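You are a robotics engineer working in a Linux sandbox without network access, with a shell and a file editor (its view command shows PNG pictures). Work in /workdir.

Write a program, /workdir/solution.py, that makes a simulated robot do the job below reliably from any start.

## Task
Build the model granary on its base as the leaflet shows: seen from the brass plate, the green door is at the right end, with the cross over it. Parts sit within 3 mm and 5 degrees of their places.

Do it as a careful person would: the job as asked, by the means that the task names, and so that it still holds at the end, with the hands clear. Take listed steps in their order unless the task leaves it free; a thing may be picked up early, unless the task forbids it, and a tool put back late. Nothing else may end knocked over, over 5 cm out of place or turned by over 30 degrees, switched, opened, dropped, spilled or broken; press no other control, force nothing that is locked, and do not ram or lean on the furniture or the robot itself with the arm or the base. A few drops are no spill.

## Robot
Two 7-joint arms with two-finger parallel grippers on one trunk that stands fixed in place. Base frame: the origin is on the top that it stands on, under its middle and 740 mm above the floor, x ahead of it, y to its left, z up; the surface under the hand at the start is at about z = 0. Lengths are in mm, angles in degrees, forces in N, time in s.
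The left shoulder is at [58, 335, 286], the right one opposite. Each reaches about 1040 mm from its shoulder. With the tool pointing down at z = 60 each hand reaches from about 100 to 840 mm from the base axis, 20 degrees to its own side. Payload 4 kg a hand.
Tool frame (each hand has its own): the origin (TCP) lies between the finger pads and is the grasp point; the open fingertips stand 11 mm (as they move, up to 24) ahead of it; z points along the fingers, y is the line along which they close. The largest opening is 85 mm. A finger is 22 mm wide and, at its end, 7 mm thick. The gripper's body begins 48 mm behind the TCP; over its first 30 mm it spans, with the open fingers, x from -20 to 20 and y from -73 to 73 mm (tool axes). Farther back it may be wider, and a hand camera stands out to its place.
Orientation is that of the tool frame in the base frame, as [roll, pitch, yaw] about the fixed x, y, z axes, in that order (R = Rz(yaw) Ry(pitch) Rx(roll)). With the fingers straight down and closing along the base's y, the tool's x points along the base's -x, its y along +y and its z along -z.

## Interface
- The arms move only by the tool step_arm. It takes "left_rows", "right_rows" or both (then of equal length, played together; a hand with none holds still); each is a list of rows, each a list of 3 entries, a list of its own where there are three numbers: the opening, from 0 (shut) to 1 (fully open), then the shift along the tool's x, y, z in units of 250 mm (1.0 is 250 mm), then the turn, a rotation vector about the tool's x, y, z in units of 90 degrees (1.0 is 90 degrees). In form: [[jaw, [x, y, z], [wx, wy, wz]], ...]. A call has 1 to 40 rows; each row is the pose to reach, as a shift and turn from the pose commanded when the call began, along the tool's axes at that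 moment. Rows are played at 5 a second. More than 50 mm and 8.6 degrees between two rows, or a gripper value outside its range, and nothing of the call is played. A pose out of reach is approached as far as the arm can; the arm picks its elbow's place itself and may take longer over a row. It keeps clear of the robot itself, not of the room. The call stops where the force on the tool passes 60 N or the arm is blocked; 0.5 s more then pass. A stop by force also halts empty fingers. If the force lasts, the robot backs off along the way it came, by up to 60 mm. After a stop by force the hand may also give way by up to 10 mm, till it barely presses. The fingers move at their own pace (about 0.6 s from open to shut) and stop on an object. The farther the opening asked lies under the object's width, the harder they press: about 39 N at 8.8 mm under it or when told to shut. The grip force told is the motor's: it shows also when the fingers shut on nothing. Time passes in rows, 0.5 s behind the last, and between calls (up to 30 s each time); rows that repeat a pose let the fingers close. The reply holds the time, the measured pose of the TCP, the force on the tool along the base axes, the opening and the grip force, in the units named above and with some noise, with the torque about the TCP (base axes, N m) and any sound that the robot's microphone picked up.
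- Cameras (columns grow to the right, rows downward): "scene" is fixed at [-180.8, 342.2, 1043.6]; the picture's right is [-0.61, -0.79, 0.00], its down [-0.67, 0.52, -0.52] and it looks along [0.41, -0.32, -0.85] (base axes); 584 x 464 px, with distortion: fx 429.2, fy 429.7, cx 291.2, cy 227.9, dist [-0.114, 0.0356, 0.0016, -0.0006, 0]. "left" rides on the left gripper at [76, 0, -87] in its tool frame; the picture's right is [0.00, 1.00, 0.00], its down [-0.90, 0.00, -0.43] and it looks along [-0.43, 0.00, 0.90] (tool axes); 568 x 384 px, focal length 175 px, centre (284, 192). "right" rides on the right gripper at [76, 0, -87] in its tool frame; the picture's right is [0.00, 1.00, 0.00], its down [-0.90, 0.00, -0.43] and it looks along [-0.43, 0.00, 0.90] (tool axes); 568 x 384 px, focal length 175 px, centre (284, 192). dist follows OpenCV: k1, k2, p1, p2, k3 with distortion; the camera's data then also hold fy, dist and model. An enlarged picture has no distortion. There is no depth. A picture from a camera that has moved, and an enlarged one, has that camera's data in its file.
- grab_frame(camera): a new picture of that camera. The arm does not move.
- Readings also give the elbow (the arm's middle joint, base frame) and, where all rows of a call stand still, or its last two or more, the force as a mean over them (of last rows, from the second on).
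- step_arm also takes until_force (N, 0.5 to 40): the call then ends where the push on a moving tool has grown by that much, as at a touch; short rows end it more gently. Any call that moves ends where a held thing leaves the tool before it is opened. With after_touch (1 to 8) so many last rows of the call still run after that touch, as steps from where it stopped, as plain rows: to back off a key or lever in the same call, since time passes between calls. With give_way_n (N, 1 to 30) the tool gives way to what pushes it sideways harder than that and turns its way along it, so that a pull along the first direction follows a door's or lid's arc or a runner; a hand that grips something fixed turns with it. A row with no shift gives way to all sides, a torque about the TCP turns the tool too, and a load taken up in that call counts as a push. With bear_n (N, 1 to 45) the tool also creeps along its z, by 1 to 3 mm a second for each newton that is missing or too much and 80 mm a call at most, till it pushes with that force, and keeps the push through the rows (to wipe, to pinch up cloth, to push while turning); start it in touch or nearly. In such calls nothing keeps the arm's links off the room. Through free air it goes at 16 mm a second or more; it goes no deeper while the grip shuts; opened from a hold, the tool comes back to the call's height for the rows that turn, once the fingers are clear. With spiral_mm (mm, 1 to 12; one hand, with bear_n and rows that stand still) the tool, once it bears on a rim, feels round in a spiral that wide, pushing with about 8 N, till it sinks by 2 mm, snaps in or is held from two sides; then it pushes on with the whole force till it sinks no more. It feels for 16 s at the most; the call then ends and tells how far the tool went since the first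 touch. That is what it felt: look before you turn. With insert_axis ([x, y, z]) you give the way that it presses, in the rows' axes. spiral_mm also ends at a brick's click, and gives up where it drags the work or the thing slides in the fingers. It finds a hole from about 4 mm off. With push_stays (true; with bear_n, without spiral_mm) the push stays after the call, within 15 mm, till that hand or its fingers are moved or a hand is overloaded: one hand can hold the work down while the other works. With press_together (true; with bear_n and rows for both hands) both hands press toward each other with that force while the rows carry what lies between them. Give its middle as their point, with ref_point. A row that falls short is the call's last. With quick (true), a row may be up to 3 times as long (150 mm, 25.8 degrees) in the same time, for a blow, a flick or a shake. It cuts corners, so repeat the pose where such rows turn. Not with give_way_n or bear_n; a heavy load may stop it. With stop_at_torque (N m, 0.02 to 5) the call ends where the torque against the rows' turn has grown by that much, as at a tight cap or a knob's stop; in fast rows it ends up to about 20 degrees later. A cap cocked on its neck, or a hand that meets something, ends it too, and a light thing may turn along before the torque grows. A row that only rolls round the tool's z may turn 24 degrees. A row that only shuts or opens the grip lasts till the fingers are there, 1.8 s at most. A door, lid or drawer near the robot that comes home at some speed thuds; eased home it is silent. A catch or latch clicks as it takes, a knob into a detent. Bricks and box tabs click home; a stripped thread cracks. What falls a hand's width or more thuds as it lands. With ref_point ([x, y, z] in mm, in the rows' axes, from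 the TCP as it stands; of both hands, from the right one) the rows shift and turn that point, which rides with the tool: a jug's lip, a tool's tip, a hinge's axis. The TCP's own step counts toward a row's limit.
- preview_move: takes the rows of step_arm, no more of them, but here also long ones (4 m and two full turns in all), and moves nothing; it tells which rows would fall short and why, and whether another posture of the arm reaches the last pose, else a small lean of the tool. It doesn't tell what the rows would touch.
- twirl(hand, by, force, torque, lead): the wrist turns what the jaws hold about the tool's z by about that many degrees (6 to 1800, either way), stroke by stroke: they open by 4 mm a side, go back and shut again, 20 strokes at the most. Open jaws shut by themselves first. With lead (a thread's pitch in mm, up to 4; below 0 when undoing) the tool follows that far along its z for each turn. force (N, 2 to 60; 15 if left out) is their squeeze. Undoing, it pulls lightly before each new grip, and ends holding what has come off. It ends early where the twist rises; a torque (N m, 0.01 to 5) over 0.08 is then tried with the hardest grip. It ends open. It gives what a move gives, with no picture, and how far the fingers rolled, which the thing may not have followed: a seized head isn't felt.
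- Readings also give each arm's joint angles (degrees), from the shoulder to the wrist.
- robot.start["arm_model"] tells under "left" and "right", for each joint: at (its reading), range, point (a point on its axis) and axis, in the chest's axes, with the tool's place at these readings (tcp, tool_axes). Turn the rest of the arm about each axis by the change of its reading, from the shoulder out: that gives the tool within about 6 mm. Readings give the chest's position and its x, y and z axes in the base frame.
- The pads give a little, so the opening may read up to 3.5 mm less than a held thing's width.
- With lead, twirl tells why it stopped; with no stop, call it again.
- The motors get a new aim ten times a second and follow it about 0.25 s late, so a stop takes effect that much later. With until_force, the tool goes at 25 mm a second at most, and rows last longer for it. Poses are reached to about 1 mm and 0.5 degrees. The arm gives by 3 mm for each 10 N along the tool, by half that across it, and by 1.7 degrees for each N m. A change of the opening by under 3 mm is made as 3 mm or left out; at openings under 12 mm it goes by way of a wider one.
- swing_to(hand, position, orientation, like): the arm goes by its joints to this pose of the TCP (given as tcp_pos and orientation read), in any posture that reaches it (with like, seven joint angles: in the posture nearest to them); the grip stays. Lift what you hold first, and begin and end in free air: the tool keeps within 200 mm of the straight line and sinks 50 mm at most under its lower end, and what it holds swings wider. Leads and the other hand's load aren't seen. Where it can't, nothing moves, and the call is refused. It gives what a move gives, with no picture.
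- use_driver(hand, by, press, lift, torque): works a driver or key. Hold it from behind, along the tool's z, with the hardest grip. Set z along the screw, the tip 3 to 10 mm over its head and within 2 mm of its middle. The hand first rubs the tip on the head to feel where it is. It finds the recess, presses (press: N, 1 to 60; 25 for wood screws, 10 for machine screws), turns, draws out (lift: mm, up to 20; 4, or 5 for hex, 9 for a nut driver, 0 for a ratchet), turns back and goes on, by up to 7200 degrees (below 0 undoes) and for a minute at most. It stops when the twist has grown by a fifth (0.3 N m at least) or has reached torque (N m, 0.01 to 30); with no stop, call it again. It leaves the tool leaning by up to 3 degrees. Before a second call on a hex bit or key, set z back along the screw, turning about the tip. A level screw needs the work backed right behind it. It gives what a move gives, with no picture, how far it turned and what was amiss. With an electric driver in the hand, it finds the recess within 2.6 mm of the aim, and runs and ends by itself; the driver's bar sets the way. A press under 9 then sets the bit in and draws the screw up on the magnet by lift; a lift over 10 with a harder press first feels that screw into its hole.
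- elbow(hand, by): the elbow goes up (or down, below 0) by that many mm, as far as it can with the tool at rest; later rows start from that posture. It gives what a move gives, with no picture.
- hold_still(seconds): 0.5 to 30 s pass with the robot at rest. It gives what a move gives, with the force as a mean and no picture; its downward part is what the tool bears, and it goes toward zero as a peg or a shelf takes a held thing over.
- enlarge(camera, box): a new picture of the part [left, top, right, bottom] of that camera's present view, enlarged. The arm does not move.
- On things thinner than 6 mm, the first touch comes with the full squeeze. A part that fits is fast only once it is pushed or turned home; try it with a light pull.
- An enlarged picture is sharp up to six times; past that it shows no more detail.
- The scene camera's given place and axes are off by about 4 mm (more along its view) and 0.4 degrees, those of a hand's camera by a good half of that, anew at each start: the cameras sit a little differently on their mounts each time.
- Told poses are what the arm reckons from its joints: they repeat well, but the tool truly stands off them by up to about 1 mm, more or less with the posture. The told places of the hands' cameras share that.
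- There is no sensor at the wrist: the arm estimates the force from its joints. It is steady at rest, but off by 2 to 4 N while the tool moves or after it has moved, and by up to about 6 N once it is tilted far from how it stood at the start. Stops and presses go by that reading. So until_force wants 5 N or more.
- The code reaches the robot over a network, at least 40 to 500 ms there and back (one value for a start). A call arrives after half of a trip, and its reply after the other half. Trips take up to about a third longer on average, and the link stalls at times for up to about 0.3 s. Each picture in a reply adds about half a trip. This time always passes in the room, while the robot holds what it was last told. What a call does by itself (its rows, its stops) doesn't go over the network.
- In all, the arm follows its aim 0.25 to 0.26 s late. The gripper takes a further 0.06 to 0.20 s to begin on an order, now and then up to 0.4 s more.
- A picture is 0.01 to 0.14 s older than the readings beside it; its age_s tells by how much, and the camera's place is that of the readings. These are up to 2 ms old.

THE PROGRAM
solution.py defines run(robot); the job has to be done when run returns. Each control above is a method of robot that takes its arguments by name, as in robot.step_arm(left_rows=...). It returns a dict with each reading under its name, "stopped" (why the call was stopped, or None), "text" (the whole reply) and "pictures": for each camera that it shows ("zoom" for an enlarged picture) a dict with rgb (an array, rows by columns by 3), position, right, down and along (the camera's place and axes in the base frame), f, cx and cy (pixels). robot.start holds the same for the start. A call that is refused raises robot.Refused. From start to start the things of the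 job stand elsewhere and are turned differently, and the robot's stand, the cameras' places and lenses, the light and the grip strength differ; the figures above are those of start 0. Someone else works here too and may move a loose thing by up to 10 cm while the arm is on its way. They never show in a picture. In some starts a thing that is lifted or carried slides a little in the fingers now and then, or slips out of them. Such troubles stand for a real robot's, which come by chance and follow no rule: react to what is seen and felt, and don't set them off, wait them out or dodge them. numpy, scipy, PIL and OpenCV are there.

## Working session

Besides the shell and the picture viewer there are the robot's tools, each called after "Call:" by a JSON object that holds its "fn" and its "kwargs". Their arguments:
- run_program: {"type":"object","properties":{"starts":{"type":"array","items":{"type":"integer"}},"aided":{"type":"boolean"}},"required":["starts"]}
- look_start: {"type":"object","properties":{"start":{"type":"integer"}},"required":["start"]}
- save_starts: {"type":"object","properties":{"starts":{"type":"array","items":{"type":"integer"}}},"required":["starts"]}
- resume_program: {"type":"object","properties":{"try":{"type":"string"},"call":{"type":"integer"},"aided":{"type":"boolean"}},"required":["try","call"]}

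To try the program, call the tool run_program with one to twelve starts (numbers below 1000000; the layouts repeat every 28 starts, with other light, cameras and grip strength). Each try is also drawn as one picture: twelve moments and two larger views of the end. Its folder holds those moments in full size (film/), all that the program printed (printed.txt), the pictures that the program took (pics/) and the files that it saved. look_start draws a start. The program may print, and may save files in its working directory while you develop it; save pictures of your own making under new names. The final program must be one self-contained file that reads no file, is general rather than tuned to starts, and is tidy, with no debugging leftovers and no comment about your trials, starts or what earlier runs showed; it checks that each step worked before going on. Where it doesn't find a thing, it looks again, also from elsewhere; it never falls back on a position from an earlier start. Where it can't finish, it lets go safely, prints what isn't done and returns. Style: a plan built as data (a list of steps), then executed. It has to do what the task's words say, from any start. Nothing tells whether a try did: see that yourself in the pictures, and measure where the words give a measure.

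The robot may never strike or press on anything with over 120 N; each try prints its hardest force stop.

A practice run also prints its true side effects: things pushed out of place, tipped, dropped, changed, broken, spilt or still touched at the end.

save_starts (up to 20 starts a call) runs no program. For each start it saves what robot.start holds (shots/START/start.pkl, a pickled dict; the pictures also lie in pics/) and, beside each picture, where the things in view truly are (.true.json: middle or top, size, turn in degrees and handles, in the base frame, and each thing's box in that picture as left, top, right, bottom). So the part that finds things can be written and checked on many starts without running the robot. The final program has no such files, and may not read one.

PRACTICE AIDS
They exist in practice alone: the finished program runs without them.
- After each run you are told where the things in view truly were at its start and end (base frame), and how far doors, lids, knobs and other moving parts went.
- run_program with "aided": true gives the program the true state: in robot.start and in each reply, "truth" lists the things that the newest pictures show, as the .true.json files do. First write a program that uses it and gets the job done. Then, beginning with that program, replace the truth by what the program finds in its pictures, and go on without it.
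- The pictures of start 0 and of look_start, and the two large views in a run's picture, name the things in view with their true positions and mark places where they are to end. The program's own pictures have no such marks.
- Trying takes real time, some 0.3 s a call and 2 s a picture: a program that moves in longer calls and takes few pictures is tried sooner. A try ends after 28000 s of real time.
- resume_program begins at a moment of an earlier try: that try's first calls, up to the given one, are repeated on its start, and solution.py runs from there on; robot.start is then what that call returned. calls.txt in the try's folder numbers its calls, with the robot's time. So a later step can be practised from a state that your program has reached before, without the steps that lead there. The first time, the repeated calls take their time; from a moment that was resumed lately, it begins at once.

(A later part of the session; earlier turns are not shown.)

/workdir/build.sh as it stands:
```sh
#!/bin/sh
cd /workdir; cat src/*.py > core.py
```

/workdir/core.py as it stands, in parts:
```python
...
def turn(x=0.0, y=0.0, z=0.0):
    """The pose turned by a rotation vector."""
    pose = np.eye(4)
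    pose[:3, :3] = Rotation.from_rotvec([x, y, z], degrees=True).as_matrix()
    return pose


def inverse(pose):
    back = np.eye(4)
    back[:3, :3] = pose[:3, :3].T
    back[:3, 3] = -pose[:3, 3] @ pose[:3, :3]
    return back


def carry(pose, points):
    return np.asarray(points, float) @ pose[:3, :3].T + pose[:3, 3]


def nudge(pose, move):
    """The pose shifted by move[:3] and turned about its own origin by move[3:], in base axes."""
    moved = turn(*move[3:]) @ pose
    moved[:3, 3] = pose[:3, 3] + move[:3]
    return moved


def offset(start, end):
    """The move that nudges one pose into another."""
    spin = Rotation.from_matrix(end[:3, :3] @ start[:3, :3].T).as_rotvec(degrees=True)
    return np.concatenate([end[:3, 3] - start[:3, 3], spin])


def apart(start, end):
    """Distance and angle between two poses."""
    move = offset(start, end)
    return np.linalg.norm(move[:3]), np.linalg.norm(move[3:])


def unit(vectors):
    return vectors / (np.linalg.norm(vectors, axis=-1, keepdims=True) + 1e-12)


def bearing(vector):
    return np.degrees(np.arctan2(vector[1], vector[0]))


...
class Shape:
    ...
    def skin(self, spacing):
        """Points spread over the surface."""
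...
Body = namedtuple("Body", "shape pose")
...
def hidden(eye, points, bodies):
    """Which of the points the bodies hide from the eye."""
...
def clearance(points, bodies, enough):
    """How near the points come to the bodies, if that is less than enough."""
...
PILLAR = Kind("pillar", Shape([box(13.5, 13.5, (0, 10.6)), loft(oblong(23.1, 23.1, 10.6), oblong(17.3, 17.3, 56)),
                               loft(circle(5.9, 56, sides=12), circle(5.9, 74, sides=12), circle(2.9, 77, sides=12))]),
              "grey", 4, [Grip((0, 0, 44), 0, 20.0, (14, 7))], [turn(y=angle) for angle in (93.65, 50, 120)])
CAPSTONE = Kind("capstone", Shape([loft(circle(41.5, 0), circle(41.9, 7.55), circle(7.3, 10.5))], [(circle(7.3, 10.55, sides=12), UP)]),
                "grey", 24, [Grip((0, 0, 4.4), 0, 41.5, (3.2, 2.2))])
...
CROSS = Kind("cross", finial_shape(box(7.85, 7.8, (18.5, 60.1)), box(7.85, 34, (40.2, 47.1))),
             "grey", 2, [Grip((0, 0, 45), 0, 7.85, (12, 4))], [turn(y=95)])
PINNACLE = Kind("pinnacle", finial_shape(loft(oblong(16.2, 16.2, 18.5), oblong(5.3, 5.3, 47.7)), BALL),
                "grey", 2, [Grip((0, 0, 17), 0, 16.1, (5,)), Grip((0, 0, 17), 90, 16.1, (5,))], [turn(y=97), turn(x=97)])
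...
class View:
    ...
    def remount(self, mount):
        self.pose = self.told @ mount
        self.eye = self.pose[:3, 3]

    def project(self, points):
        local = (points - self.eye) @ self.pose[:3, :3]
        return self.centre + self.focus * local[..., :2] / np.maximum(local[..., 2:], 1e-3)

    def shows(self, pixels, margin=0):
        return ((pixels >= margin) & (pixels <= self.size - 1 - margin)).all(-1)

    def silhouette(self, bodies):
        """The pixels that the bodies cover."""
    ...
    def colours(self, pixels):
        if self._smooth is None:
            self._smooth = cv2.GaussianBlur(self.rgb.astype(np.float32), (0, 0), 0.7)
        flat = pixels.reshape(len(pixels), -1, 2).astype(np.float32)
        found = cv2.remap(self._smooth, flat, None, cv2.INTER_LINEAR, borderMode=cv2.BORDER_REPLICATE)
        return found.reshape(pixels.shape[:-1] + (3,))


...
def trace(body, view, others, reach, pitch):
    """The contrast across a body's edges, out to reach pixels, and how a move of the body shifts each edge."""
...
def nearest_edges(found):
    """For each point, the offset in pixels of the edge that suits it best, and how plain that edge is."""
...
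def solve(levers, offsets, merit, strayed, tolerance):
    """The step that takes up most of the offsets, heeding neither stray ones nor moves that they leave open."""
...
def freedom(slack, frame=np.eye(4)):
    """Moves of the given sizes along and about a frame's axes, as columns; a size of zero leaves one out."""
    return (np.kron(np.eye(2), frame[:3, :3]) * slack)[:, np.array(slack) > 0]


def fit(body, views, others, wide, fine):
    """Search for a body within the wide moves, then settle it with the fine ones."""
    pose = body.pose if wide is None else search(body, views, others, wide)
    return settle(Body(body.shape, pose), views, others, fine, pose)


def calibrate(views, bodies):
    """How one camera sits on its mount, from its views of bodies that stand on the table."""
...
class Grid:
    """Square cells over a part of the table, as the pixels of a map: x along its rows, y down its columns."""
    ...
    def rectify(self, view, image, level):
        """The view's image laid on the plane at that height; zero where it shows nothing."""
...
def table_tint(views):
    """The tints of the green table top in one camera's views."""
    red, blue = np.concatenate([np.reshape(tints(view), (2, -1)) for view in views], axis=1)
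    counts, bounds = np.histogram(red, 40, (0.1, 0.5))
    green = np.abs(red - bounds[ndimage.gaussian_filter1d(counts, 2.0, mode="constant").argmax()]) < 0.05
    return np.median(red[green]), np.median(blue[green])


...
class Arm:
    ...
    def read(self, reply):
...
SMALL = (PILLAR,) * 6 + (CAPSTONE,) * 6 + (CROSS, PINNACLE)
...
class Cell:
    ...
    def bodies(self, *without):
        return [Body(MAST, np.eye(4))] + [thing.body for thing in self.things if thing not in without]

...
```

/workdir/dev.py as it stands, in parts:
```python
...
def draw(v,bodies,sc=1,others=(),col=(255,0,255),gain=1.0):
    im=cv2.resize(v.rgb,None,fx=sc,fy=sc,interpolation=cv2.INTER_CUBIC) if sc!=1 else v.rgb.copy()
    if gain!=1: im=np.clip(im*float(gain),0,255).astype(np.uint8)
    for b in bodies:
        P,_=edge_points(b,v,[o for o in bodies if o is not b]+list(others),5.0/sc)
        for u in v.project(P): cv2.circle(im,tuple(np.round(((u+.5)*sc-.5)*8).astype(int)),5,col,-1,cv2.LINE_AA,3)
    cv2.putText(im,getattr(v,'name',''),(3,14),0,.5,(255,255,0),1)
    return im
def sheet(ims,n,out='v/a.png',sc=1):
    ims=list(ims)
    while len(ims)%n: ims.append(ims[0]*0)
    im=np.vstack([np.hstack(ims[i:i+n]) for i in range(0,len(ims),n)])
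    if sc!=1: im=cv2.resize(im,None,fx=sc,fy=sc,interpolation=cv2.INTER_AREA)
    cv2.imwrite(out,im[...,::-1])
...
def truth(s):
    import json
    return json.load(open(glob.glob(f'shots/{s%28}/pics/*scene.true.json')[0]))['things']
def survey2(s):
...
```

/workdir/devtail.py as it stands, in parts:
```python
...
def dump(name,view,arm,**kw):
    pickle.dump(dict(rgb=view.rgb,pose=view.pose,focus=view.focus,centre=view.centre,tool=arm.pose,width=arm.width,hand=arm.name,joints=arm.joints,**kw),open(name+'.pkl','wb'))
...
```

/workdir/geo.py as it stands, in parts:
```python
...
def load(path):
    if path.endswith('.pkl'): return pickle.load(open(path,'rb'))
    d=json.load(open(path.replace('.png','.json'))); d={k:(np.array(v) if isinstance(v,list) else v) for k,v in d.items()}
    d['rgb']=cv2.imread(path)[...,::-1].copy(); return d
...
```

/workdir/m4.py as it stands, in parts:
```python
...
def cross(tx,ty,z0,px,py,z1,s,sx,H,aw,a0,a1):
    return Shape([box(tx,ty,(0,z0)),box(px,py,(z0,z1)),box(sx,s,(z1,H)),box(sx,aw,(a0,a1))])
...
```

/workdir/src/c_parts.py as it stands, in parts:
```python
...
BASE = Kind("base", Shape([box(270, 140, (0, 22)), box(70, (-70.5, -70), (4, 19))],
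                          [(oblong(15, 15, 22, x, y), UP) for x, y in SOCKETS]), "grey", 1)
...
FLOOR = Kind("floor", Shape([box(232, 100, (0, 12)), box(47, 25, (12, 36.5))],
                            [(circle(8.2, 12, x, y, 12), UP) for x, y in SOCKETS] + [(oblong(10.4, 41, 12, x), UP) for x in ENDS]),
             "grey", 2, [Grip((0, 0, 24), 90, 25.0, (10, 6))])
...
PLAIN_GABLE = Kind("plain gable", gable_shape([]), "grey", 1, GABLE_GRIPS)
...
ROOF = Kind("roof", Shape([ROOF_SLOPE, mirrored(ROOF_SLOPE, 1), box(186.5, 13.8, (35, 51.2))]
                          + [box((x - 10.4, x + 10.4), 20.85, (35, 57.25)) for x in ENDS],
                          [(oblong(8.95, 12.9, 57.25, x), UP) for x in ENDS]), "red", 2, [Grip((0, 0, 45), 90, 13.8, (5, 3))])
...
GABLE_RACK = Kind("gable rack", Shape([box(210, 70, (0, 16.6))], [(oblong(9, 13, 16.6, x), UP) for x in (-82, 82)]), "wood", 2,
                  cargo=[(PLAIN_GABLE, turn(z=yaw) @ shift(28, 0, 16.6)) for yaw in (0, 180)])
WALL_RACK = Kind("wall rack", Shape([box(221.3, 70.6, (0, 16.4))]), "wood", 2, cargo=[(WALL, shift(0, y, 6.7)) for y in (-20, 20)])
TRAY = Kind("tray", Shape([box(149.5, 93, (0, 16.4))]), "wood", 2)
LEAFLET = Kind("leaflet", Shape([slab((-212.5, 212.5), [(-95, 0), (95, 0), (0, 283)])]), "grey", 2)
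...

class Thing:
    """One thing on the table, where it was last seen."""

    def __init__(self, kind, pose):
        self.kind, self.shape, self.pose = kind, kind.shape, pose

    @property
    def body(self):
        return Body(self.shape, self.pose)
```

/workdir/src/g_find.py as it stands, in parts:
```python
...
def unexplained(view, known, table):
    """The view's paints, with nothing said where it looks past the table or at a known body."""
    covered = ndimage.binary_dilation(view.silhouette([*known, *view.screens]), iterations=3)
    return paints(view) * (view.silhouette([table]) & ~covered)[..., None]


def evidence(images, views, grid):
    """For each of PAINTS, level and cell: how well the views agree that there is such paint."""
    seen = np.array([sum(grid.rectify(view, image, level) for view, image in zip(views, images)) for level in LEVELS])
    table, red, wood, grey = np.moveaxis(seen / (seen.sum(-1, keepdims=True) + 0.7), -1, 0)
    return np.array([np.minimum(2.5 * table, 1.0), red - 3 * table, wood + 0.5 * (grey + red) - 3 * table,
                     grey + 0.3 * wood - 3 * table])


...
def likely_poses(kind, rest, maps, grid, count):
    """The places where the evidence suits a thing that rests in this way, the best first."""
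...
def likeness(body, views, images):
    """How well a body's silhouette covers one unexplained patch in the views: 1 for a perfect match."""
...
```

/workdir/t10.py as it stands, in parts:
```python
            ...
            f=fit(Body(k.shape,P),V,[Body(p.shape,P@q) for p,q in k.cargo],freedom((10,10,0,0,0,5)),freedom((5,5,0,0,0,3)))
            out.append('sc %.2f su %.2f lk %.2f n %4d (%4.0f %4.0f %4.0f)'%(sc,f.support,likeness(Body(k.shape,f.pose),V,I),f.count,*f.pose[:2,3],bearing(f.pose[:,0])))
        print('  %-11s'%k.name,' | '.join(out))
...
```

```bash
cd /workdir && cat >> src/g_find.py <<'EOF'
def overlap(body, others):
    """Whether a body reaches well into one of the others."""
    points = carry(body.pose, body.shape.skin(5.0))
    return any(clearance(points, [other], 0.0) < -2.0 for other in others)


def recognise(wanted, views, known, table):
    """Kinds and poses of those wanted things that the views show, beside the known bodies."""
    grid = Grid(table.shape.corners.min(0)[:2], table.shape.corners.max(0)[:2], 2.5)
    images = [unexplained(view, known, table) for view in views]
    maps = evidence(images, views, grid)
    guesses = []
    for kind in dict.fromkeys(wanted):
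        small = kind.shape.radius < 60
        for rest in kind.rests:
            upright = rest is kind.rests[0]
            for _, pose in likely_poses(kind, rest, maps, grid, 2 + upright * small * 6):
                wide = ((4, 4, 0, 0, 0, 20) if small else (10, 10, 0, 0, 0, 5)) if upright else (6, 6, 3, 15, 15, 15)
                fine = (4, 4, 0, 0, 0, 10 if small else 3) if upright else (3, 3, 3, 10, 10, 10)
                near = [view for view in views if view.shows(view.project(carry(pose, kind.shape.corners))).any()]
                cargo = [Body(part.shape, pose @ place) for part, place in kind.cargo]
                found = fit(Body(kind.shape, pose), near, known + cargo, freedom(wide), freedom(fine))
                quality = found.support * likeness(Body(kind.shape, found.pose), views, images)
                if quality > (0.4 if small else 0.15):
                    guesses.append((quality - 0.08 * (not upright), kind, found.pose))
    wanted, accepted = list(wanted), []
    for _, kind, pose in sorted(guesses, key=lambda guess: -guess[0]):
        if kind in wanted and not overlap(Body(kind.shape, pose), known + [thing.body for thing in accepted]):
            wanted.remove(kind)
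            accepted.append(Thing(kind, pose))
            accepted[-1].q = _
    return accepted


def panel_contrast(panel, pose, views, bodies):
    """How much a panel's tint stands out from the face round it, and how many pixels of it tell so."""
    normal = pose[:3, :3] @ panel.normal
    inner, outer = (carry(pose, points) for points in (panel.inner, panel.outer))
    contrast = area = 0.0
    for view in views:
        sight = view.eye - inner.mean(0)
        seen = [points[view.shows(view.project(points), 2) & ~hidden(view.eye, points, bodies + view.screens)] for points in (inner, outer)]
        if unit(sight) @ normal > 0.2 and min(map(len, seen)) > 4:
            logs = [np.log(view.colours(view.project(points)) + 6.0) for points in seen]
            pixels = panel.area * len(seen[0]) / len(inner) * (unit(sight) @ normal) * view.focus ** 2 / (sight @ sight)
            contrast += pixels * (np.median(logs[0], axis=0) - np.median(logs[1], axis=0)) @ panel.hue
            area += pixels
    return contrast / (area + 1e-9), area


EOF
python - <<'EOF'
s=open('/workdir/src/c_parts.py').read()
s=s.replace('''class Thing:''','''Panel = namedtuple("Panel", "inner outer normal area hue")


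def lattice(xs, ys, zs):
    return np.array(list(itertools.product(xs, ys, zs)), float)


BRASS_PLATE = Panel(lattice(range(-28, 29, 8), [-70.6], (9, 11.5, 14)), lattice((-70, -60, -50, 50, 60, 70), [-70.6], (9, 11.5, 14)),
                    np.array([0.0, -1.0, 0.0]), 1050.0, np.array([1.0, 0.0, -1.0]))
GREEN_DOOR = Panel(lattice([8.4], (-10, -4, 4, 10), range(12, 53, 8)), lattice([8.4], (-38, -30, 30, 38), range(12, 53, 8)),
                   np.array([1.0, 0.0, 0.0]), 2000.0, np.array([-1.0, 1.0, 0.0]))


class Thing:''')
open('/workdir/src/c_parts.py','w').write(s)
EOF
cat > t11.py <<'EOF'
from dev import *
import sys,time
for s in map(int,sys.argv[1:]):
    r,c,W=survey2(s)
    for a in W:
        a.tint=table_tint(W[a])
        for v in W[a]: v.tint=a.tint
    V=[v for w in W.values() for v in w]
    cols=[Body(a.column,np.eye(4)) for a in c.arms]
    t=time.time()
    for k in (BASE,ROOF,FLOOR,WALL_RACK,TRAY,GABLE_RACK,LEAFLET):
        for th in recognise([k],V,c.bodies()+cols,c.top):
            c.things+=[th]+[Thing(p,th.pose@q) for p,q in k.cargo]
    t1=time.time()-t
    for a in W: a.mount=calibrate(W[a],[th.body for th in c.things if th.kind is not LEAFLET])
    t2=time.time()-t
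    wanted=list(SMALL)
    while wanted:
        f=recognise(wanted,V,c.bodies()+cols,c.top)
        if not f: break
        for th in f: wanted.remove(th.kind)
        c.things+=f
    print('start',s,'%.1f %.1f %.1f'%(t1,t2,time.time()-t),'missing',[k.name for k in wanted],[offset(np.eye(4),a.mount) for a in W])
    T=truth(s); 
    for th in c.things:
        m=carry(th.pose,th.shape.centre)
        e=[(np.linalg.norm(np.array(x['middle'])-m),x['name']) for x in T if 'middle' in x]
        d,n=min(e) if e else (0,'')
        if d>3 or th.pose[2,2]<.99 or getattr(th,'q',1)<.45: print('   %-12s q %.2f'%(th.kind.name,getattr(th,'q',0)),m.round(0),round(bearing(th.pose[:,0])),'up %.2f'%th.pose[2,2],'%.1f %s'%(d,n) if d<40 else '')
    b=c.things[0]
    print('   plate',[np.round(panel_contrast(BRASS_PLATE,b.pose@turn(z=y),V,c.bodies(b)),2) for y in(0,180)],'door',[np.round(panel_contrast(GREEN_DOOR,g.pose,V,c.bodies(g)),2) for g in c.things if g.kind is PLAIN_GABLE])
    pickle.dump(([(th.kind.name,th.pose) for th in c.things],[a.mount for a in c.arms]),open(f'/tmp/found{s}.pkl','wb'))
EOF
python -c "
from dev import *
print(truth(0)[:2])"
./build.sh; (python t11.py 0 2 7 10 11 13 > /tmp/a.txt &  python t11.py 15 22 23 24 26 27 > /tmp/b.txt; wait); cat /tmp/a.txt /tmp/b.txt
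```

```text
[{'name': 'granary base', 'centre': [363.0, -229.0, 11.0], 'size': [270.0, 141.0, 22.0], 'yaw': -79.0, 'tilt': 0, 'foot_top_z': [0.0, 22.0], 'box': [284, 142, 377, 225]}, {'name': 'granary pillar', 'centre': [488.0, 283.0, 39.0], 'size': [22.0, 22.0, 77.0], 'yaw': 127.0, 'tilt': 0, 'foot_top_z': [0.0, 77.0], 'box': [152, 231, 165, 248]}]
start 0 17.0 18.8 32.9 missing [] [array([ 0.59, -0.16, -1.67, -0.1 , -0.01,  0.13]), array([-1.46, -0.4 ,  0.57, -0.08, -0.02, -0.17])]
   leaflet      q 0.20 [ 708. -184.  142.] 98 up 1.00 0.0 
   plate [array([ -0.03, 180.14]), array([  0.76, 283.49])] door [array([   0.39, 1063.58]), array([ -0.01, 464.46])]
start 2 17.1 18.7 35.5 missing [] [array([ 1.63, -1.44, -0.67,  0.15, -0.01, -0.07]), array([-0.67, -1.38,  3.05,  0.12, -0.05, -0.03])]
   gable rack   q 0.41 [ 366. -114.    8.] 72 up 1.00 0.0 
   leaflet      q 0.18 [679. 149. 141.] 79 up 1.00 0.0 
   pinnacle     q 0.40 [121. 178.  27.] 87 up 1.00 0.0 
   plate [array([  0.01, 146.51]), array([  0.53, 141.56])] door [array([   0.31, 1466.35]), array([ -0.05, 365.91])]
start 7 14.1 15.1 33.2 missing ['pillar', 'pillar', 'capstone', 'capstone', 'capstone', 'pinnacle'] [array([-0.63, -1.35,  0.28, -0.01,  0.19,  0.09]), array([-0.54,  0.34, -0.3 ,  0.01,  0.03, -0.11])]
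   base         q 0.40 [162. 171.  11.] -11 up 1.00 0.0 
   floor        q 0.37 [277. -56.  18.] 92 up 1.00 0.0 
   wall rack    q 0.39 [552. -97.   8.] 91 up 1.00 0.0 
   tray         q 0.34 [257. 488.   8.] 92 up 1.00 0.0 
   gable rack   q 0.35 [ 406. -103.    8.] 78 up 1.00 0.0 
   leaflet      q 0.27 [660. 248. 142.] 92 up 1.00 0.0 
   pillar       q 0.43 [359. 539.  38.] 84 up 1.00 0.0 
   pillar       q 0.42 [343. 263.  38.] 40 up 1.00 0.0 
   plate [array([ -0.04, 377.81]), array([  0.4 , 278.22])] door [array([   0.35, 2092.11]), array([0., 0.])]
start 10 15.8 17.7 39.2 missing [] [array([ 0.51, -0.74, -0.72,  0.08, -0.  , -0.21]), array([-0.13,  0.14,  0.09,  0.39, -0.21, -0.14])]
   floor        q 0.44 [ 377. -515.   18.] 100 up 1.00 0.0 
   gable rack   q 0.42 [ 520. -496.    8.] 97 up 1.00 0.0 
   leaflet      q 0.25 [ 674. -123.  142.] 103 up 1.00 0.0 
   pillar       q 0.67 [342. -66.  28.] -81 up 0.63 0.0 
   plate [array([  0.72, 165.42]), array([-0.01, 26.09])] door [array([  0.44, 924.53]), array([ -0.04, 480.78])]
start 11 15.4 17.8 30.9 missing ['pillar'] [array([-1.01, -0.56,  2.76,  0.14, -0.08, -0.07]), array([ 0.45, -0.1 , -2.12,  0.26, -0.  ,  0.09])]
   floor        q 0.43 [ 245. -541.   18.] 98 up 1.00 0.0 
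   leaflet      q 0.23 [ 625. -250.  142.] 95 up 1.00 0.0 
   pinnacle     q 0.41 [  90. -583.   27.] 140 up 1.00 0.0 
   plate [array([  0.01, 626.6 ]), array([  0.3 , 170.19])] door [array([   0.34, 1532.6 ]), array([ -0.01, 509.87])]
start 13 17.6 19.1 32.0 missing [] [array([-1.1 , -1.08,  1.68, -0.03,  0.03,  0.21]), array([-1.13, -0.8 ,  0.07,  0.1 ,  0.03, -0.08])]
   leaflet      q 0.22 [675. -54. 141.] 105 up 1.00 0.0 
   pillar       q 0.60 [332. 161.  11.] 53 up 0.01 0.0 
   pillar       q 0.44 [309. 313.  38.] 40 up 1.00 0.0 
   plate [array([  0.4 , 170.19]), array([ -0.04, 103.16])] door [array([  0.35, 669.65]), array([  -0.02, 1501.75])]
start 15 15.8 17.7 31.4 missing [] [array([-0.23,  0.06,  4.23,  0.14, -0.14,  0.07]), array([-0.08, -0.26,  4.52, -0.08, -0.21,  0.1 ])]
   gable rack   q 0.38 [ 400. -239.    8.] 85 up 1.00 0.0 
   leaflet      q 0.30 [670.  -7. 141.] 85 up 1.00 0.0 
   plate [array([0., 0.]), array([ -0.04, 796.55])] door [array([   0.44, 2038.18]), array([0., 0.])]
start 22 19.7 20.7 35.1 missing [] [array([ 1.12,  0.27, -1.1 ,  0.06, -0.04,  0.07]), array([ 0.42,  0.85, -0.18,  0.18, -0.36, -0.1 ])]
   tray         q 0.43 [233. -98.   8.] 149 up 1.00 0.0 
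   gable rack   q 0.45 [ 762. -263.    8.] 148 up 1.00 0.0 
   leaflet      q 0.25 [652. 114. 142.] 149 up 1.00 0.0 
   plate [array([ -0.01, 813.95]), array([  0.55, 348.19])] door [array([   0.38, 2757.72]), array([0., 0.])]
start 23 14.4 15.8 33.5 missing ['pinnacle'] [array([-0.82,  1.2 ,  0.66, -0.13,  0.13,  0.16]), array([-0.25, -0.24, -0.99,  0.07,  0.21, -0.12])]
   roof         q 0.45 [485.  74.  29.] 97 up 1.00 0.0 
   floor        q 0.38 [ 124. -517.   18.] 21 up 1.00 0.0 
   wall rack    q 0.44 [ 591. -554.    8.] 92 up 1.00 0.0 
   gable rack   q 0.44 [ 452. -539.    8.] 83 up 1.00 0.0 
   leaflet      q 0.21 [ 685. -175.  141.] 96 up 1.00 0.0 
   capstone     q 0.44 [402. 338.   5.] 1 up 1.00 0.0 
   pillar       q 0.41 [566. 255.  38.] 41 up 1.00 0.0 
   pillar       q 0.40 [162.  88.  11.] -5 up -0.08 0.0 
   plate [array([  0.49, 157.32]), array([ -0.01, 274.  ])] door [array([  0.45, 906.46]), array([  -0.  , 1036.83])]
start 24 13.4 14.3 24.3 missing [] [array([-1.05,  0.84, -2.53, -0.04, -0.22,  0.12]), array([ 1.41,  0.64,  1.74, -0.02,  0.  ,  0.12])]
   wall rack    q 0.44 [840. 238.   8.] 7 up 1.00 0.0 
   gable rack   q 0.43 [863.  84.   8.] 177 up 1.00 0.0 
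   leaflet      q 0.25 [556. 371. 141.] 3 up 1.00 0.0 
   plate [array([  0.71, 675.91]), array([ -0.02, 186.97])] door [array([   0.45, 2047.39]), array([0., 0.])]
start 26 16.4 18.6 32.8 missing ['pinnacle'] [array([ 0.63,  0.45, -3.05, -0.01,  0.12, -0.09]), array([ 0.32, -1.6 , -0.41, -0.18, -0.31, -0.06])]
   base         q 0.44 [ 331. -213.   11.] -81 up 1.00 0.0 
   wall rack    q 0.39 [ 569. -563.    8.] 82 up 1.00 0.0 
   leaflet      q 0.21 [ 699. -199.  142.] 94 up 1.00 0.0 
   cross        q 0.51 [ 347. -376.    7.] -50 up -0.05 0.0 
   plate [array([  0.48, 146.85]), array([0., 0.])] door [array([  0.43, 965.58]), array([  0.01, 558.33])]
start 27 16.1 18.6 44.8 missing ['cross'] [array([ 0.91,  0.18,  0.  ,  0.1 , -0.09,  0.17]), array([ 0.11, -0.34,  4.53,  0.02,  0.01,  0.05])]
   floor        q 0.43 [ 909. -322.   18.] 69 up 1.00 0.0 
   wall rack    q 0.36 [961. 139.   8.] 178 up 1.00 0.0 
   gable rack   q 0.38 [605. 219.   8.] 174 up 1.00 0.0 
   pillar       q 0.42 [343.  43.  38.] 48 up 1.00 0.0 
   pillar       q 0.41 [607.  41.  38.] 5 up 1.00 0.0 
   plate [array([  0.03, 309.05]), array([  0.29, 112.5 ])] door [array([  -0.  , 1538.47]), array([0., 0.])]
```

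```bash
cd /workdir && cat >> dev.py <<'EOF'
KINDS={k.name:k for k in globals().values() if isinstance(k,Kind)}
def loadfound(s):
    r,c,W=survey2(s); T,M=pickle.load(open(f'/tmp/found{s}.pkl','rb'))
    c.things=[Thing(KINDS[n],p) for n,p in T]
    for a,m in zip(c.arms,M):
        a.mount=m; a.tint=table_tint(W[a])
        for v in W[a]: v.remount(m); v.tint=a.tint
    return r,c,W
def mosaic(c,V,level=5,cell=1.25):
    g=Grid(c.corners.min(0),c.corners.max(0),cell); acc=0; w=0
    for v in V:
        ok=(~ndimage.binary_dilation(v.silhouette(v.screens),iterations=3)).astype(np.float32)
        wt=g.rectify(v,ok,level)*( (v.eye[2]/np.linalg.norm(np.dstack([g.points-v.eye[:2],np.full(g.points.shape[:2],v.eye[2])]),axis=2))**20)
        acc=acc+g.rectify(v,v.rgb.astype(np.float32),level)*wt[...,None]; w=w+wt
    im=np.clip(acc/(w[...,None]+1e-9),0,255).astype(np.uint8).copy()
    for th in c.things:
        p=((carry(th.pose,th.shape.corners)[:,:2]-g.low)/cell).astype(np.int32); cv2.polylines(im,[cv2.convexHull(p)],True,(255,0,255),1)
    return np.ascontiguousarray(im.transpose(1,0,2)[::-1,::-1])
EOF
cat > t12.py <<'EOF'
from dev import *
import sys
r,c,W=loadfound(int(sys.argv[1])); sheet([mosaic(c,[v for w in W.values() for v in w])],1,'v/m%s.png'%sys.argv[1])
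EOF
for s in 7 11 23 26 27; do python t12.py $s; done
```

```text
(no output)
```

View /workdir/v/m7.png

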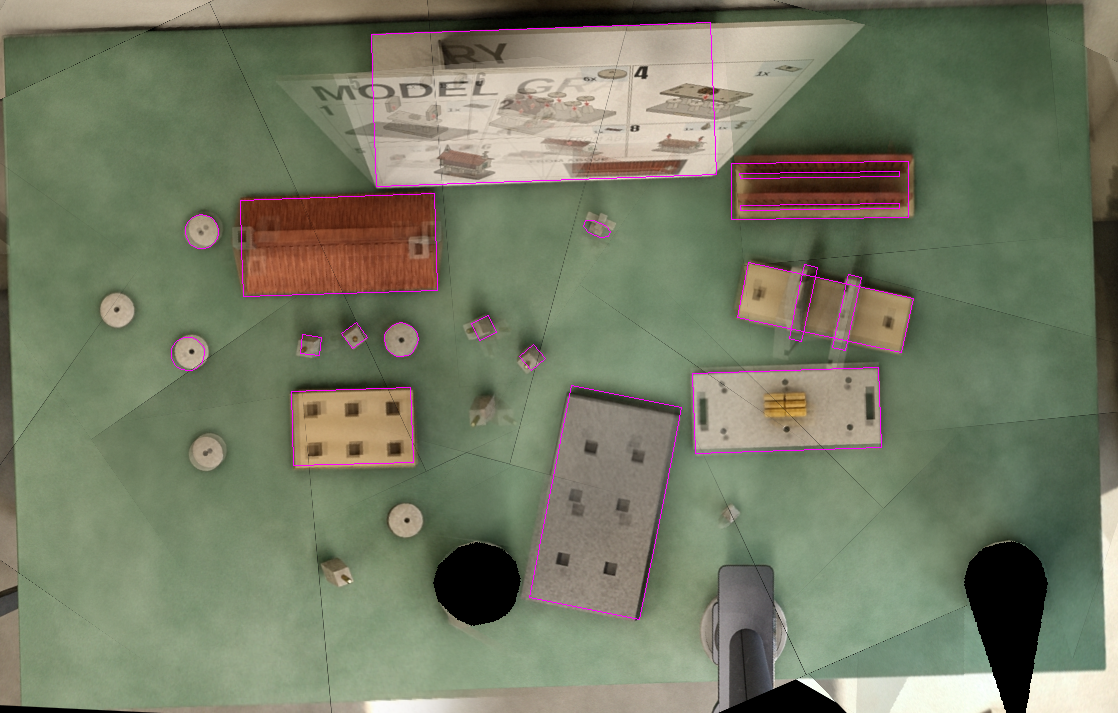

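View /workdir/v/m26.png

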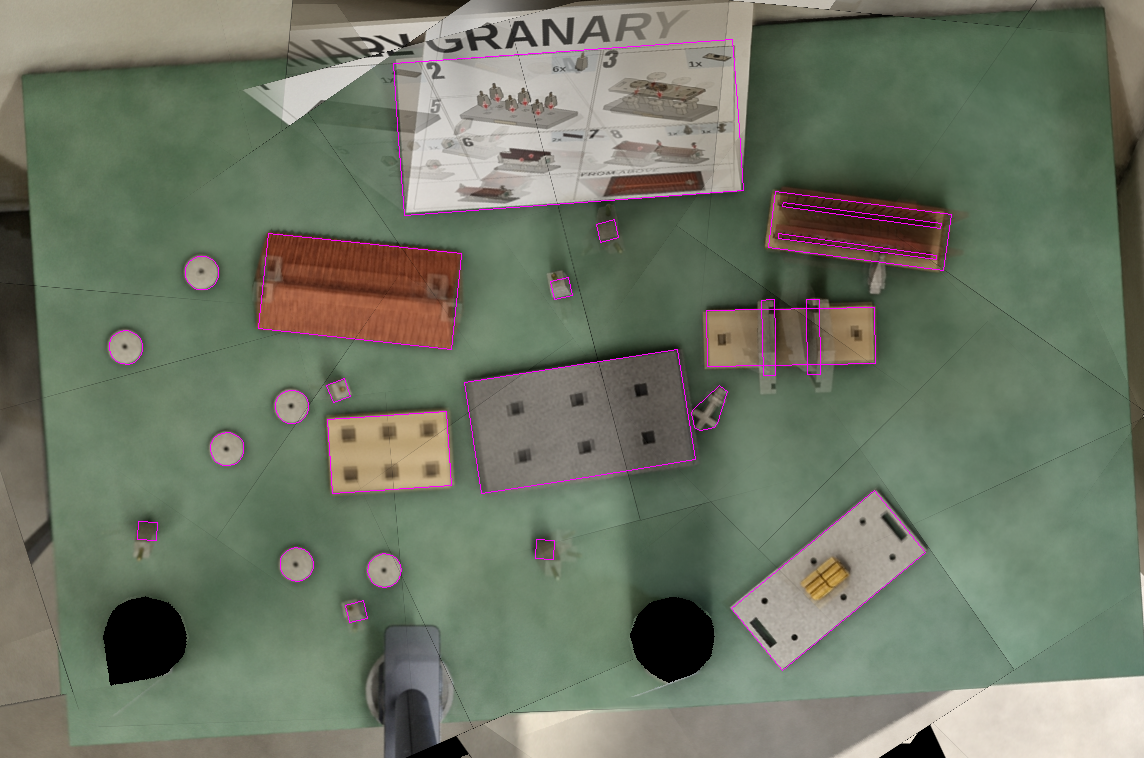

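```bash
cd /workdir && cat > t13.py <<'EOF'
from dev import *
import sys
s=int(sys.argv[1]); r,c,W=loadfound(s); V=[v for w in W.values() for v in w]
known=[b for b in c.bodies() if b.shape.radius>60]+[Body(a.column,np.eye(4)) for a in c.arms]
grid=Grid(c.corners.min(0),c.corners.max(0),2.5)
I=[unexplained(v,known,c.top) for v in V]; E=evidence(I,V,grid)
out=[]
for k in (PILLAR,CAPSTONE,CROSS,PINNACLE):
  for j,rest in enumerate(k.rests):
    for sc,P in likely_poses(k,rest,E,grid,8 if j==0 else 3):
        Wv=[v for v in V if v.shows(v.project(P[:3,3]),-30)]
        f=fit(Body(k.shape,P),Wv,known,freedom((4,4,0,0,0,20) if j==0 else (6,6,3,15,15,15)),freedom((4,4,0,0,0,10) if j==0 else (3,3,3,10,10,10)))
        lk=likeness(Body(k.shape,f.pose),V,I)
        out.append((lk*f.support,k.name,j,sc,f.pose,f.support,lk,f.count))
for q,n,j,sc,P,su,lk,c_ in sorted(out,key=lambda o:-o[0])[:int(sys.argv[2])]: print('%.2f'%q,n,j,'sc %.2f'%sc,P[:3,3].round(1),round(bearing(P[:,0])),'su %.2f lk %.2f'%(su,lk),c_)
if len(sys.argv)>3:
    p=np.array([float(sys.argv[3]),float(sys.argv[4]),20]); ims=[]
    for v in V:
        u=v.project(p)
        if v.shows(u,10):
            im=cv2.copyMakeBorder(draw(v,c.bodies(),sc=3),150,150,150,150,cv2.BORDER_CONSTANT); x,y=(u*3).astype(int)+150
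            im=im[y-130:y+130,x-130:x+130].copy(); cv2.putText(im,v.name,(3,14),0,.5,(255,255,0),1); ims.append(im)
    sheet(ims[:12],4)
EOF
python t13.py 7 26 330 640
```

```text
0.55 capstone 0 sc 0.89 [500.9 675.6   0. ] 4 su 0.63 lk 0.87 266
0.53 capstone 0 sc 0.86 [365.7 426.5   0. ] 2 su 0.63 lk 0.85 169
0.52 pillar 0 sc 0.83 [380.4 323.    0. ] 24 su 0.64 lk 0.81 94
0.45 capstone 0 sc 0.85 [348.  693.3   0. ] -1 su 0.59 lk 0.77 263
0.45 pillar 0 sc 0.84 [370.9 484.6   0. ] 37 su 0.59 lk 0.77 122
0.45 cross 0 sc 0.86 [504.3 181.6   0. ] 157 su 0.56 lk 0.80 200
0.43 pillar 0 sc 0.81 [358.9 539.5   0. ] 84 su 0.57 lk 0.75 140
0.42 pillar 0 sc 0.82 [343.2 262.6   0. ] 40 su 0.54 lk 0.78 92
0.39 capstone 0 sc 0.74 [145.7 416.6   0. ] -3 su 0.60 lk 0.66 176
0.38 capstone 0 sc 0.82 [227.7 665.5   0. ] -8 su 0.55 lk 0.68 182
0.37 pillar 0 sc 0.81 [279.5 319.5   0. ] 4 su 0.54 lk 0.70 115
0.33 pinnacle 0 sc 0.88 [504.9 182.3   0. ] 73 su 0.50 lk 0.67 191
0.32 capstone 0 sc 0.84 [402.1 780.9   0. ] 4 su 0.51 lk 0.63 281
0.22 pinnacle 0 sc 0.81 [363.3 543.7   0. ] 166 su 0.44 lk 0.51 142
0.21 cross 0 sc 0.79 [373.2 482.9   0. ] 9 su 0.38 lk 0.54 122
0.20 pillar 3 sc 0.78 [150.  448.8  37.5] 93 su 0.37 lk 0.55 94
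0.19 pinnacle 0 sc 0.82 [341.4 256.3   0. ] 39 su 0.35 lk 0.55 111
0.19 pillar 2 sc 0.84 [130.9 410.4   6.2] 75 su 0.35 lk 0.54 122
0.19 pinnacle 0 sc 0.79 [278.8 320.7   0. ] 105 su 0.33 lk 0.56 117
0.19 pinnacle 0 sc 0.84 [372.7 487.7   0. ] 118 su 0.37 lk 0.51 136
0.17 pillar 2 sc 0.78 [495.5 691.9   1.2] -87 su 0.30 lk 0.59 236
0.17 cross 0 sc 0.74 [343.8 260.6   0. ] 163 su 0.29 lk 0.59 113
0.17 pinnacle 1 sc 0.69 [347.2 415.6  10. ] -106 su 0.33 lk 0.51 134
0.15 pinnacle 0 sc 0.78 [501.5 659.6   0. ] 117 su 0.29 lk 0.53 232
0.15 pinnacle 0 sc 0.83 [374.8 327.5   0. ] 107 su 0.36 lk 0.43 105
0.15 cross 0 sc 0.73 [277.7 315.2   0. ] 30 su 0.31 lk 0.50 145
```

View /workdir/v/a.png

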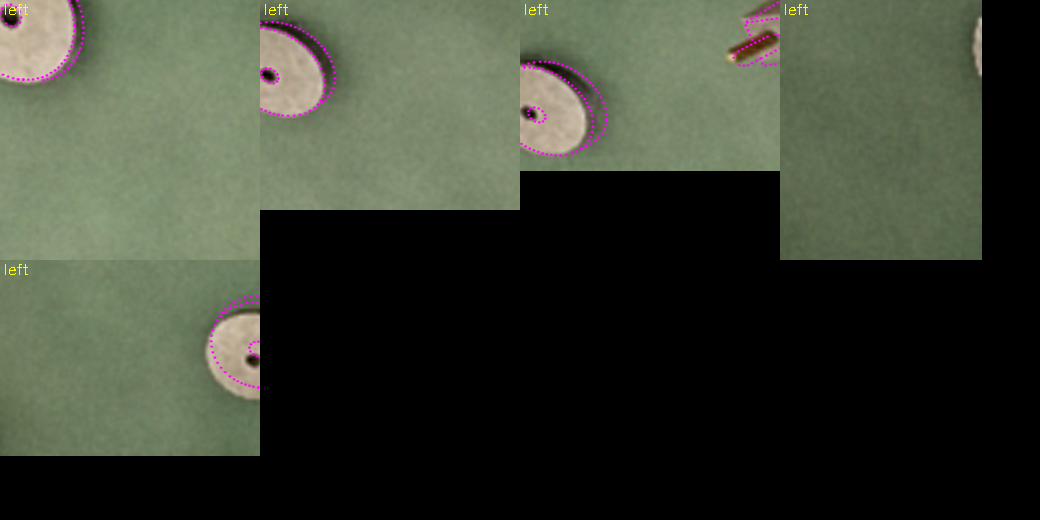

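```bash
cd /workdir && cat > t14.py <<'EOF'
from dev import *
import sys
s=int(sys.argv[1]); r,c,W=loadfound(s); V=sorted([v for w in W.values() for v in w],key=lambda v:v.d['n'])
B=[th.body for th in c.things if th.kind is not LEAFLET]
last=None
for v in V:
    R=[];O=[];M=[]
    for k,b in enumerate(B):
        t=trace(b,v,B[:k]+B[k+1:],6,7.0)
        if t:
            o,m=nearest_edges(t); R.append(t.normals);O.append(o);M.append(m)
    d='' if last is None else 'moved %.2f %.3f'%apart(last.told,v.told)
    last=v
    if R:
        R,O,M=map(np.concatenate,(R,O,M)); st=solve(R*10,O,M,np.zeros(2),1.5)*10
        print(v.d['n'],v.name,v.tool[:3,3].round(),'shift px',st,len(O),'sup %.2f'%np.mean(M*np.exp(-((O-R@st)/1.5)**2)),d, 'cam in tool',(inverse(v.tool)@v.told)[:3,3])
EOF
python t14.py 7; cat runs/014_start7/calls.txt | head -20
```

```text
0 right [307.  22. 335.] shift px [-0.17  1.54] 278 sup 0.50  cam in tool [ 75.24   0.75 -87.51]
1 right [307.  22. 335.] shift px [ 0.03 -0.05] 618 sup 0.52 moved 0.17 0.016 cam in tool [ 75.38   0.78 -87.41]
2 right [ 476. -218.  335.] shift px [-0.68 -0.36] 508 sup 0.68 moved 255.16 40.024 cam in tool [ 75.11   0.57 -87.29]
3 right [ 476. -218.  335.] shift px [ 0.87 -0.71] 228 sup 0.66 moved 0.00 0.000 cam in tool [ 75.11   0.57 -87.29]
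4 right [ 360. -355.  335.] shift px [-0.65  1.09] 168 sup 0.73 moved 170.26 20.763 cam in tool [ 75.65   0.84 -87.07]
5 right [ 360. -355.  335.] shift px [ 0.02 -2.89] 72 sup 0.48 moved 0.14 0.053 cam in tool [ 75.77   0.91 -87.07]
6 right [ 330. -353.  335.] shift px [ 0.28 -0.11] 85 sup 0.58 moved 149.19 159.927 cam in tool [ 75.23   0.32 -87.34]
7 right [ 330. -353.  335.] shift px [ 1.57 -0.31] 4 sup 0.88 moved 0.00 0.011 cam in tool [ 75.23   0.32 -87.34]
8 left [332. 457. 335.] shift px [0.12 0.59] 294 sup 0.63 moved 916.22 110.800 cam in tool [ 75.15  -0.71 -87.37]
9 left [332. 457. 335.] shift px [ 0.53 -0.12] 508 sup 0.45 moved 0.14 0.021 cam in tool [ 75.07  -0.76 -87.47]
10 left [488. 368. 335.] shift px [-0.06 -0.78] 429 sup 0.68 moved 203.44 20.742 cam in tool [ 74.87  -0.21 -86.9 ]
11 left [488. 368. 335.] shift px [0.34 0.88] 455 sup 0.52 moved 0.10 0.011 cam in tool [ 74.87  -0.21 -87.  ]
12 left [639. 380. 336.] shift px [ 0.34 -0.83] 154 sup 0.76 moved 151.09 0.103 cam in tool [ 75.21   0.04 -86.77]
13 left [639. 380. 336.] shift px [ 0.96 -0.24] 198 sup 0.63 moved 0.24 0.009 cam in tool [ 75.02  -0.08 -86.87]
14 left [587. 575. 336.] shift px [0.71 0.04] 158 sup 0.75 moved 227.67 19.897 cam in tool [ 75.02  -0.2  -86.4 ]
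15 left [587. 575. 336.] shift px [ 1.32 -0.39] 49 sup 0.84 moved 0.10 0.010 cam in tool [ 74.98  -0.1  -86.4 ]
16 left [621. 179. 335.] shift px [ 0.02 -2.45] 30 sup 0.74 moved 448.54 39.813 cam in tool [ 74.88  -0.35 -86.9 ]
17 left [621. 179. 335.] shift px [-0.2  -0.83] 479 sup 0.54 moved 0.81 0.111 cam in tool [ 74.68  -1.13 -86.79]
18 left [350. 252. 335.] shift px [-1.65 -1.16] 530 sup 0.54 moved 288.16 5.142 cam in tool [ 75.37  -0.18 -86.83]
19 left [350. 252. 335.] shift px [0.46 0.88] 783 sup 0.38 moved 0.10 0.034 cam in tool [ 75.36  -0.18 -86.73]
20 left [306. -22. 334.] shift px [0.5  1.64] 511 sup 0.39 moved 350.51 119.968 cam in tool [ 74.92  -0.6  -86.79]
21 left [306. -22. 334.] shift px [ 0.9  -0.53] 325 sup 0.64 moved 0.28 0.041 cam in tool [ 74.64  -0.6  -86.79]
22 left [138.  40. 334.] shift px [0.1  0.22] 307 sup 0.41 moved 206.44 20.792 cam in tool [ 74.55  -0.98 -87.15]
23 left [138.  40. 334.] shift px [ 0.68 -0.88] 185 sup 0.85 moved 0.10 0.066 cam in tool [ 74.64  -0.94 -87.16]
24 left [365. 634. 335.] shift px [0.65 1.32] 188 sup 0.48 moved 725.55 80.272 cam in tool [ 74.83  -0.25 -87.16]
25 left [365. 634. 335.] shift px [1.62 1.  ] 158 sup 0.34 moved 0.36 0.079 cam in tool [ 74.47  -0.26 -87.16]
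26 left [307. 855. 337.] shift px [1.42 1.38] 86 sup 0.45 moved 216.15 20.040 cam in tool [ 75.03  -0.22 -87.  ]
28 left [ 85. 600. 335.] shift px [0.86 3.47] 38 sup 0.57 moved 286.20 140.044 cam in tool [ 75.02  -0.42 -86.75]
29 left [ 85. 600. 335.] shift px [-1.25 -0.28] 500 sup 0.28 moved 0.14 0.014 cam in tool [ 75.03  -0.54 -86.68]
1 4.1 s step_arm
2 5.8 s step_arm
3 6.9 s elbow
4 11.3 s step_arm
5 12.4 s step_arm
6 13.4 s elbow
7 14.2 s preview_move
8 17.3 s step_arm
9 17.5 s preview_move
10 19.1 s step_arm
11 19.3 s enlarge
12 19.6 s enlarge
13 20.1 s preview_move
14 23.1 s step_arm
15 23.4 s enlarge
16 23.7 s enlarge
17 24.1 s preview_move
18 26.4 s step_arm
19 26.7 s enlarge
20 27.0 s enlarge
```

```bash
cd /workdir && python - <<'EOF'
from dev import *
for s in range(28):
    T=truth(s); d=pickle.load(open(f'shots/{s}/start.pkl','rb'))
    print(s,sorted({t['foot_top_z'][0] for t in T}),d['chest position'],np.array(d['chest axes'])[2],[round(d['pictures'][k]['f'],1) for k in('left','right')], [k for k in d['pictures']['left'] if k not in('rgb','position','right','down','along','f','cx','cy')])
EOF
```

```text
0 [0.0, 7.0] [0.1, -0.1, 285.9] [0. 0. 1.] [175.3, 175.3] ['age_s']
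1 [0.0, 7.0] [0.0, -0.1, 285.8] [0. 0. 1.] [175.3, 175.3] ['age_s']
2 [0.0, 7.0] [0.0, 0.0, 285.7] [0. 0. 1.] [175.3, 175.3] ['age_s']
3 [0.0, 7.0] [-0.0, -0.1, 285.9] [0. 0. 1.] [175.3, 175.3] ['age_s']
4 [0.0, 7.0] [0.1, -0.0, 285.9] [0. 0. 1.] [175.3, 175.3] ['age_s']
5 [0.0, 7.0] [-0.1, 0.1, 285.8] [0. 0. 1.] [175.3, 175.3] ['age_s']
6 [0.0, 7.0] [-0.1, -0.0, 285.8] [0. 0. 1.] [175.3, 175.3] ['age_s']
7 [0.0, 7.0] [0.3, -0.1, 285.7] [0. 0. 1.] [175.3, 175.3] ['age_s']
8 [0.0, 7.0] [0.0, -0.0, 285.6] [0. 0. 1.] [175.3, 175.3] ['age_s']
9 [0.0, 7.0] [-0.0, -0.0, 285.7] [0. 0. 1.] [175.3, 175.3] ['age_s']
10 [-4.0, 0.0, 7.0] [-0.0, -0.1, 285.7] [0. 0. 1.] [175.3, 175.3] ['age_s']
11 [0.0, 7.0] [-0.0, 0.2, 285.9] [0. 0. 1.] [175.3, 175.3] ['age_s']
12 [0.0, 7.0] [-0.1, -0.0, 285.9] [0. 0. 1.] [175.3, 175.3] ['age_s']
13 [0.0, 7.0] [-0.0, -0.1, 285.9] [0. 0. 1.] [175.3, 175.3] ['age_s']
14 [0.0, 7.0] [-0.1, -0.1, 285.7] [0. 0. 1.] [175.3, 175.3] ['age_s']
15 [0.0, 7.0] [-0.3, 0.0, 286.0] [0. 0. 1.] [175.3, 175.3] ['age_s']
16 [0.0, 7.0] [-0.0, -0.1, 285.8] [0. 0. 1.] [175.3, 175.3] ['age_s']
17 [0.0, 7.0] [0.0, -0.1, 285.8] [0. 0. 1.] [175.3, 175.3] ['age_s']
18 [0.0, 7.0] [0.1, 0.0, 285.9] [0. 0. 1.] [175.3, 175.3] ['age_s']
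19 [0.0, 7.0] [-0.1, 0.0, 285.6] [0. 0. 1.] [175.3, 175.3] ['age_s']
20 [0.0, 7.0] [-0.2, -0.0, 285.7] [0. 0. 1.] [175.3, 175.3] ['age_s']
21 [0.0, 7.0] [0.0, -0.0, 285.8] [0. 0. 1.] [175.3, 175.3] ['age_s']
22 [0.0, 7.0] [0.0, 0.1, 285.9] [0. 0. 1.] [175.3, 175.3] ['age_s']
23 [-4.0, 0.0, 7.0] [0.1, 0.0, 285.8] [0. 0. 1.] [175.3, 175.3] ['age_s']
24 [0.0, 7.0] [-0.0, 0.3, 285.9] [0. 0. 1.] [175.3, 175.3] ['age_s']
25 [0.0, 7.0] [-0.1, -0.1, 285.9] [0. 0. 1.] [175.3, 175.3] ['age_s']
26 [-4.0, 0.0, 7.0] [-0.1, -0.0, 285.9] [0. 0. 1.] [175.3, 175.3] ['age_s']
27 [0.0, 7.0] [-0.1, -0.0, 285.8] [0. 0. 1.] [175.3, 175.3] ['age_s']
```

```bash
cd /workdir && cat > t15.py <<'EOF'
from dev import *
import sys,core
def calibrate2(views, bodies,reaches,slack):
    poses, mount = [body.pose for body in bodies], np.zeros(6)
    sliding = freedom((4.0, 4.0, 0.0, 0.0, 0.0, 2.0))
    slack = np.array(slack)
    for v in views: v.remount(np.eye(4))
    for reach in reaches:
        placed = [Body(body.shape, pose) for body, pose in zip(bodies, poses)]
        levers, offsets, merits = [np.zeros((0, 6 + 3 * len(bodies)))], [[]], [[]]
        for view, (k, body) in itertools.product(views, enumerate(placed)):
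            found = trace(body, view, placed[:k] + placed[k + 1:], reach, 14.0)
            if found:
                pull, rows = found.levers[:, :3], np.zeros((len(found.points), levers[0].shape[1]))
                rows[:, :6] = -np.hstack([pull, np.radians(np.cross(found.points - view.eye, pull))]) @ freedom(slack, view.pose)
                rows[:, 6 + 3 * k:9 + 3 * k] = found.levers @ sliding
                for collected, values in zip((levers, offsets, merits), (rows, *nearest_edges(found))):
                    collected.append(values)
        strayed = np.concatenate([mount / slack, np.zeros(3 * len(bodies))])
        L,O,M=map(np.concatenate, (levers, offsets, merits))
        step = solve(L,O,M, strayed, reach / 4)
        mount = mount + step[:6] * slack
        poses = [nudge(pose, sliding @ move) for pose, move in zip(poses, step[6:].reshape(-1, 3))]
        for view in views:
            view.remount(nudge(np.eye(4), mount))
    return mount,np.mean(M*np.exp(-((O-L@step)/1.5)**2))
for s in map(int,sys.argv[1:]):
  r,c,W=loadfound(s)
  for a in W:
    for name,B in (('big',[th.body for th in c.things if th.kind is not LEAFLET and th.shape.radius>60]),('all',[th.body for th in c.things if th.kind is not LEAFLET])):
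      for reaches in ((6,4,3),(12,10,8,6,5,4,3,3)):
        m,su=calibrate2(W[a],B,reaches,(3,3,5,.3,.3,.3)); print(s,a.name,name,len(reaches),m,'%.3f'%su)
EOF
python t15.py 7 23 > /tmp/a.txt & python t15.py 26 27 > /tmp/b.txt; wait; cat /tmp/a.txt /tmp/b.txt
```

```text
7 left big 3 [-0.86 -1.79  0.15 -0.06  0.21  0.08] 0.477
7 left big 8 [-0.33 -3.22 -1.94  0.11  0.51  0.06] 0.685
7 left all 3 [-0.95 -2.23  0.06 -0.13  0.29  0.07] 0.533
7 left all 8 [-0.05 -3.85 -1.99 -0.    0.49  0.04] 0.701
7 right big 3 [-0.66  0.5  -0.27  0.03  0.04 -0.11] 0.668
7 right big 8 [-0.84  0.55 -0.37  0.04  0.04 -0.08] 0.676
7 right all 3 [-0.66  0.5  -0.27  0.03  0.04 -0.11] 0.666
7 right all 8 [-0.85  0.55 -0.37  0.04  0.04 -0.08] 0.677
23 left big 3 [-1.34  1.51  0.85 -0.1   0.17  0.11] 0.534
23 left big 8 [ 1.93  0.96  3.6  -0.18  0.28 -0.01] 0.724
23 left all 3 [-0.89  0.89 -0.18 -0.15  0.16  0.1 ] 0.521
23 left all 8 [ 2.    1.11  3.8  -0.15  0.28 -0.04] 0.748
23 right big 3 [-0.27 -0.26 -1.    0.07  0.21 -0.12] 0.687
23 right big 8 [-0.25 -0.31 -1.03  0.06  0.21 -0.12] 0.686
23 right all 3 [-0.3  -0.94 -1.12 -0.01  0.21 -0.09] 0.695
23 right all 8 [-0.29 -1.   -1.14 -0.02  0.21 -0.09] 0.695
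26 left big 3 [ 0.69  0.48 -3.15 -0.02  0.12 -0.1 ] 0.688
26 left big 8 [ 0.55  0.39 -3.35 -0.01  0.13 -0.1 ] 0.688
26 left all 3 [ 0.44  0.17 -3.2  -0.04  0.13 -0.1 ] 0.716
26 left all 8 [ 0.41  0.27 -3.23 -0.03  0.13 -0.09] 0.715
26 right big 3 [ 0.37 -1.86 -0.51 -0.22 -0.32 -0.07] 0.756
26 right big 8 [ 0.37 -1.85 -0.53 -0.22 -0.32 -0.07] 0.756
26 right all 3 [ 0.48 -1.86 -0.47 -0.21 -0.33 -0.07] 0.763
26 right all 8 [ 0.48 -1.82 -0.5  -0.2  -0.33 -0.07] 0.773
27 left big 3 [ 1.03  0.31  0.04  0.12 -0.1   0.18] 0.490
27 left big 8 [ 0.08 -2.43 -1.07  0.13 -0.03  0.17] 0.662
27 left all 3 [ 0.79 -0.14  0.35  0.11 -0.    0.02] 0.577
27 left all 8 [ 0.23 -2.37 -0.98  0.14 -0.05  0.2 ] 0.703
27 right big 3 [ 0.1  -0.3   4.59  0.03  0.01  0.05] 0.696
27 right big 8 [ 0.13 -0.28  4.59  0.03  0.01  0.05] 0.698
27 right all 3 [-0.07 -0.39  4.73  0.02  0.03  0.06] 0.730
27 right all 8 [-0.06 -0.39  4.73  0.02  0.03  0.06] 0.740
```

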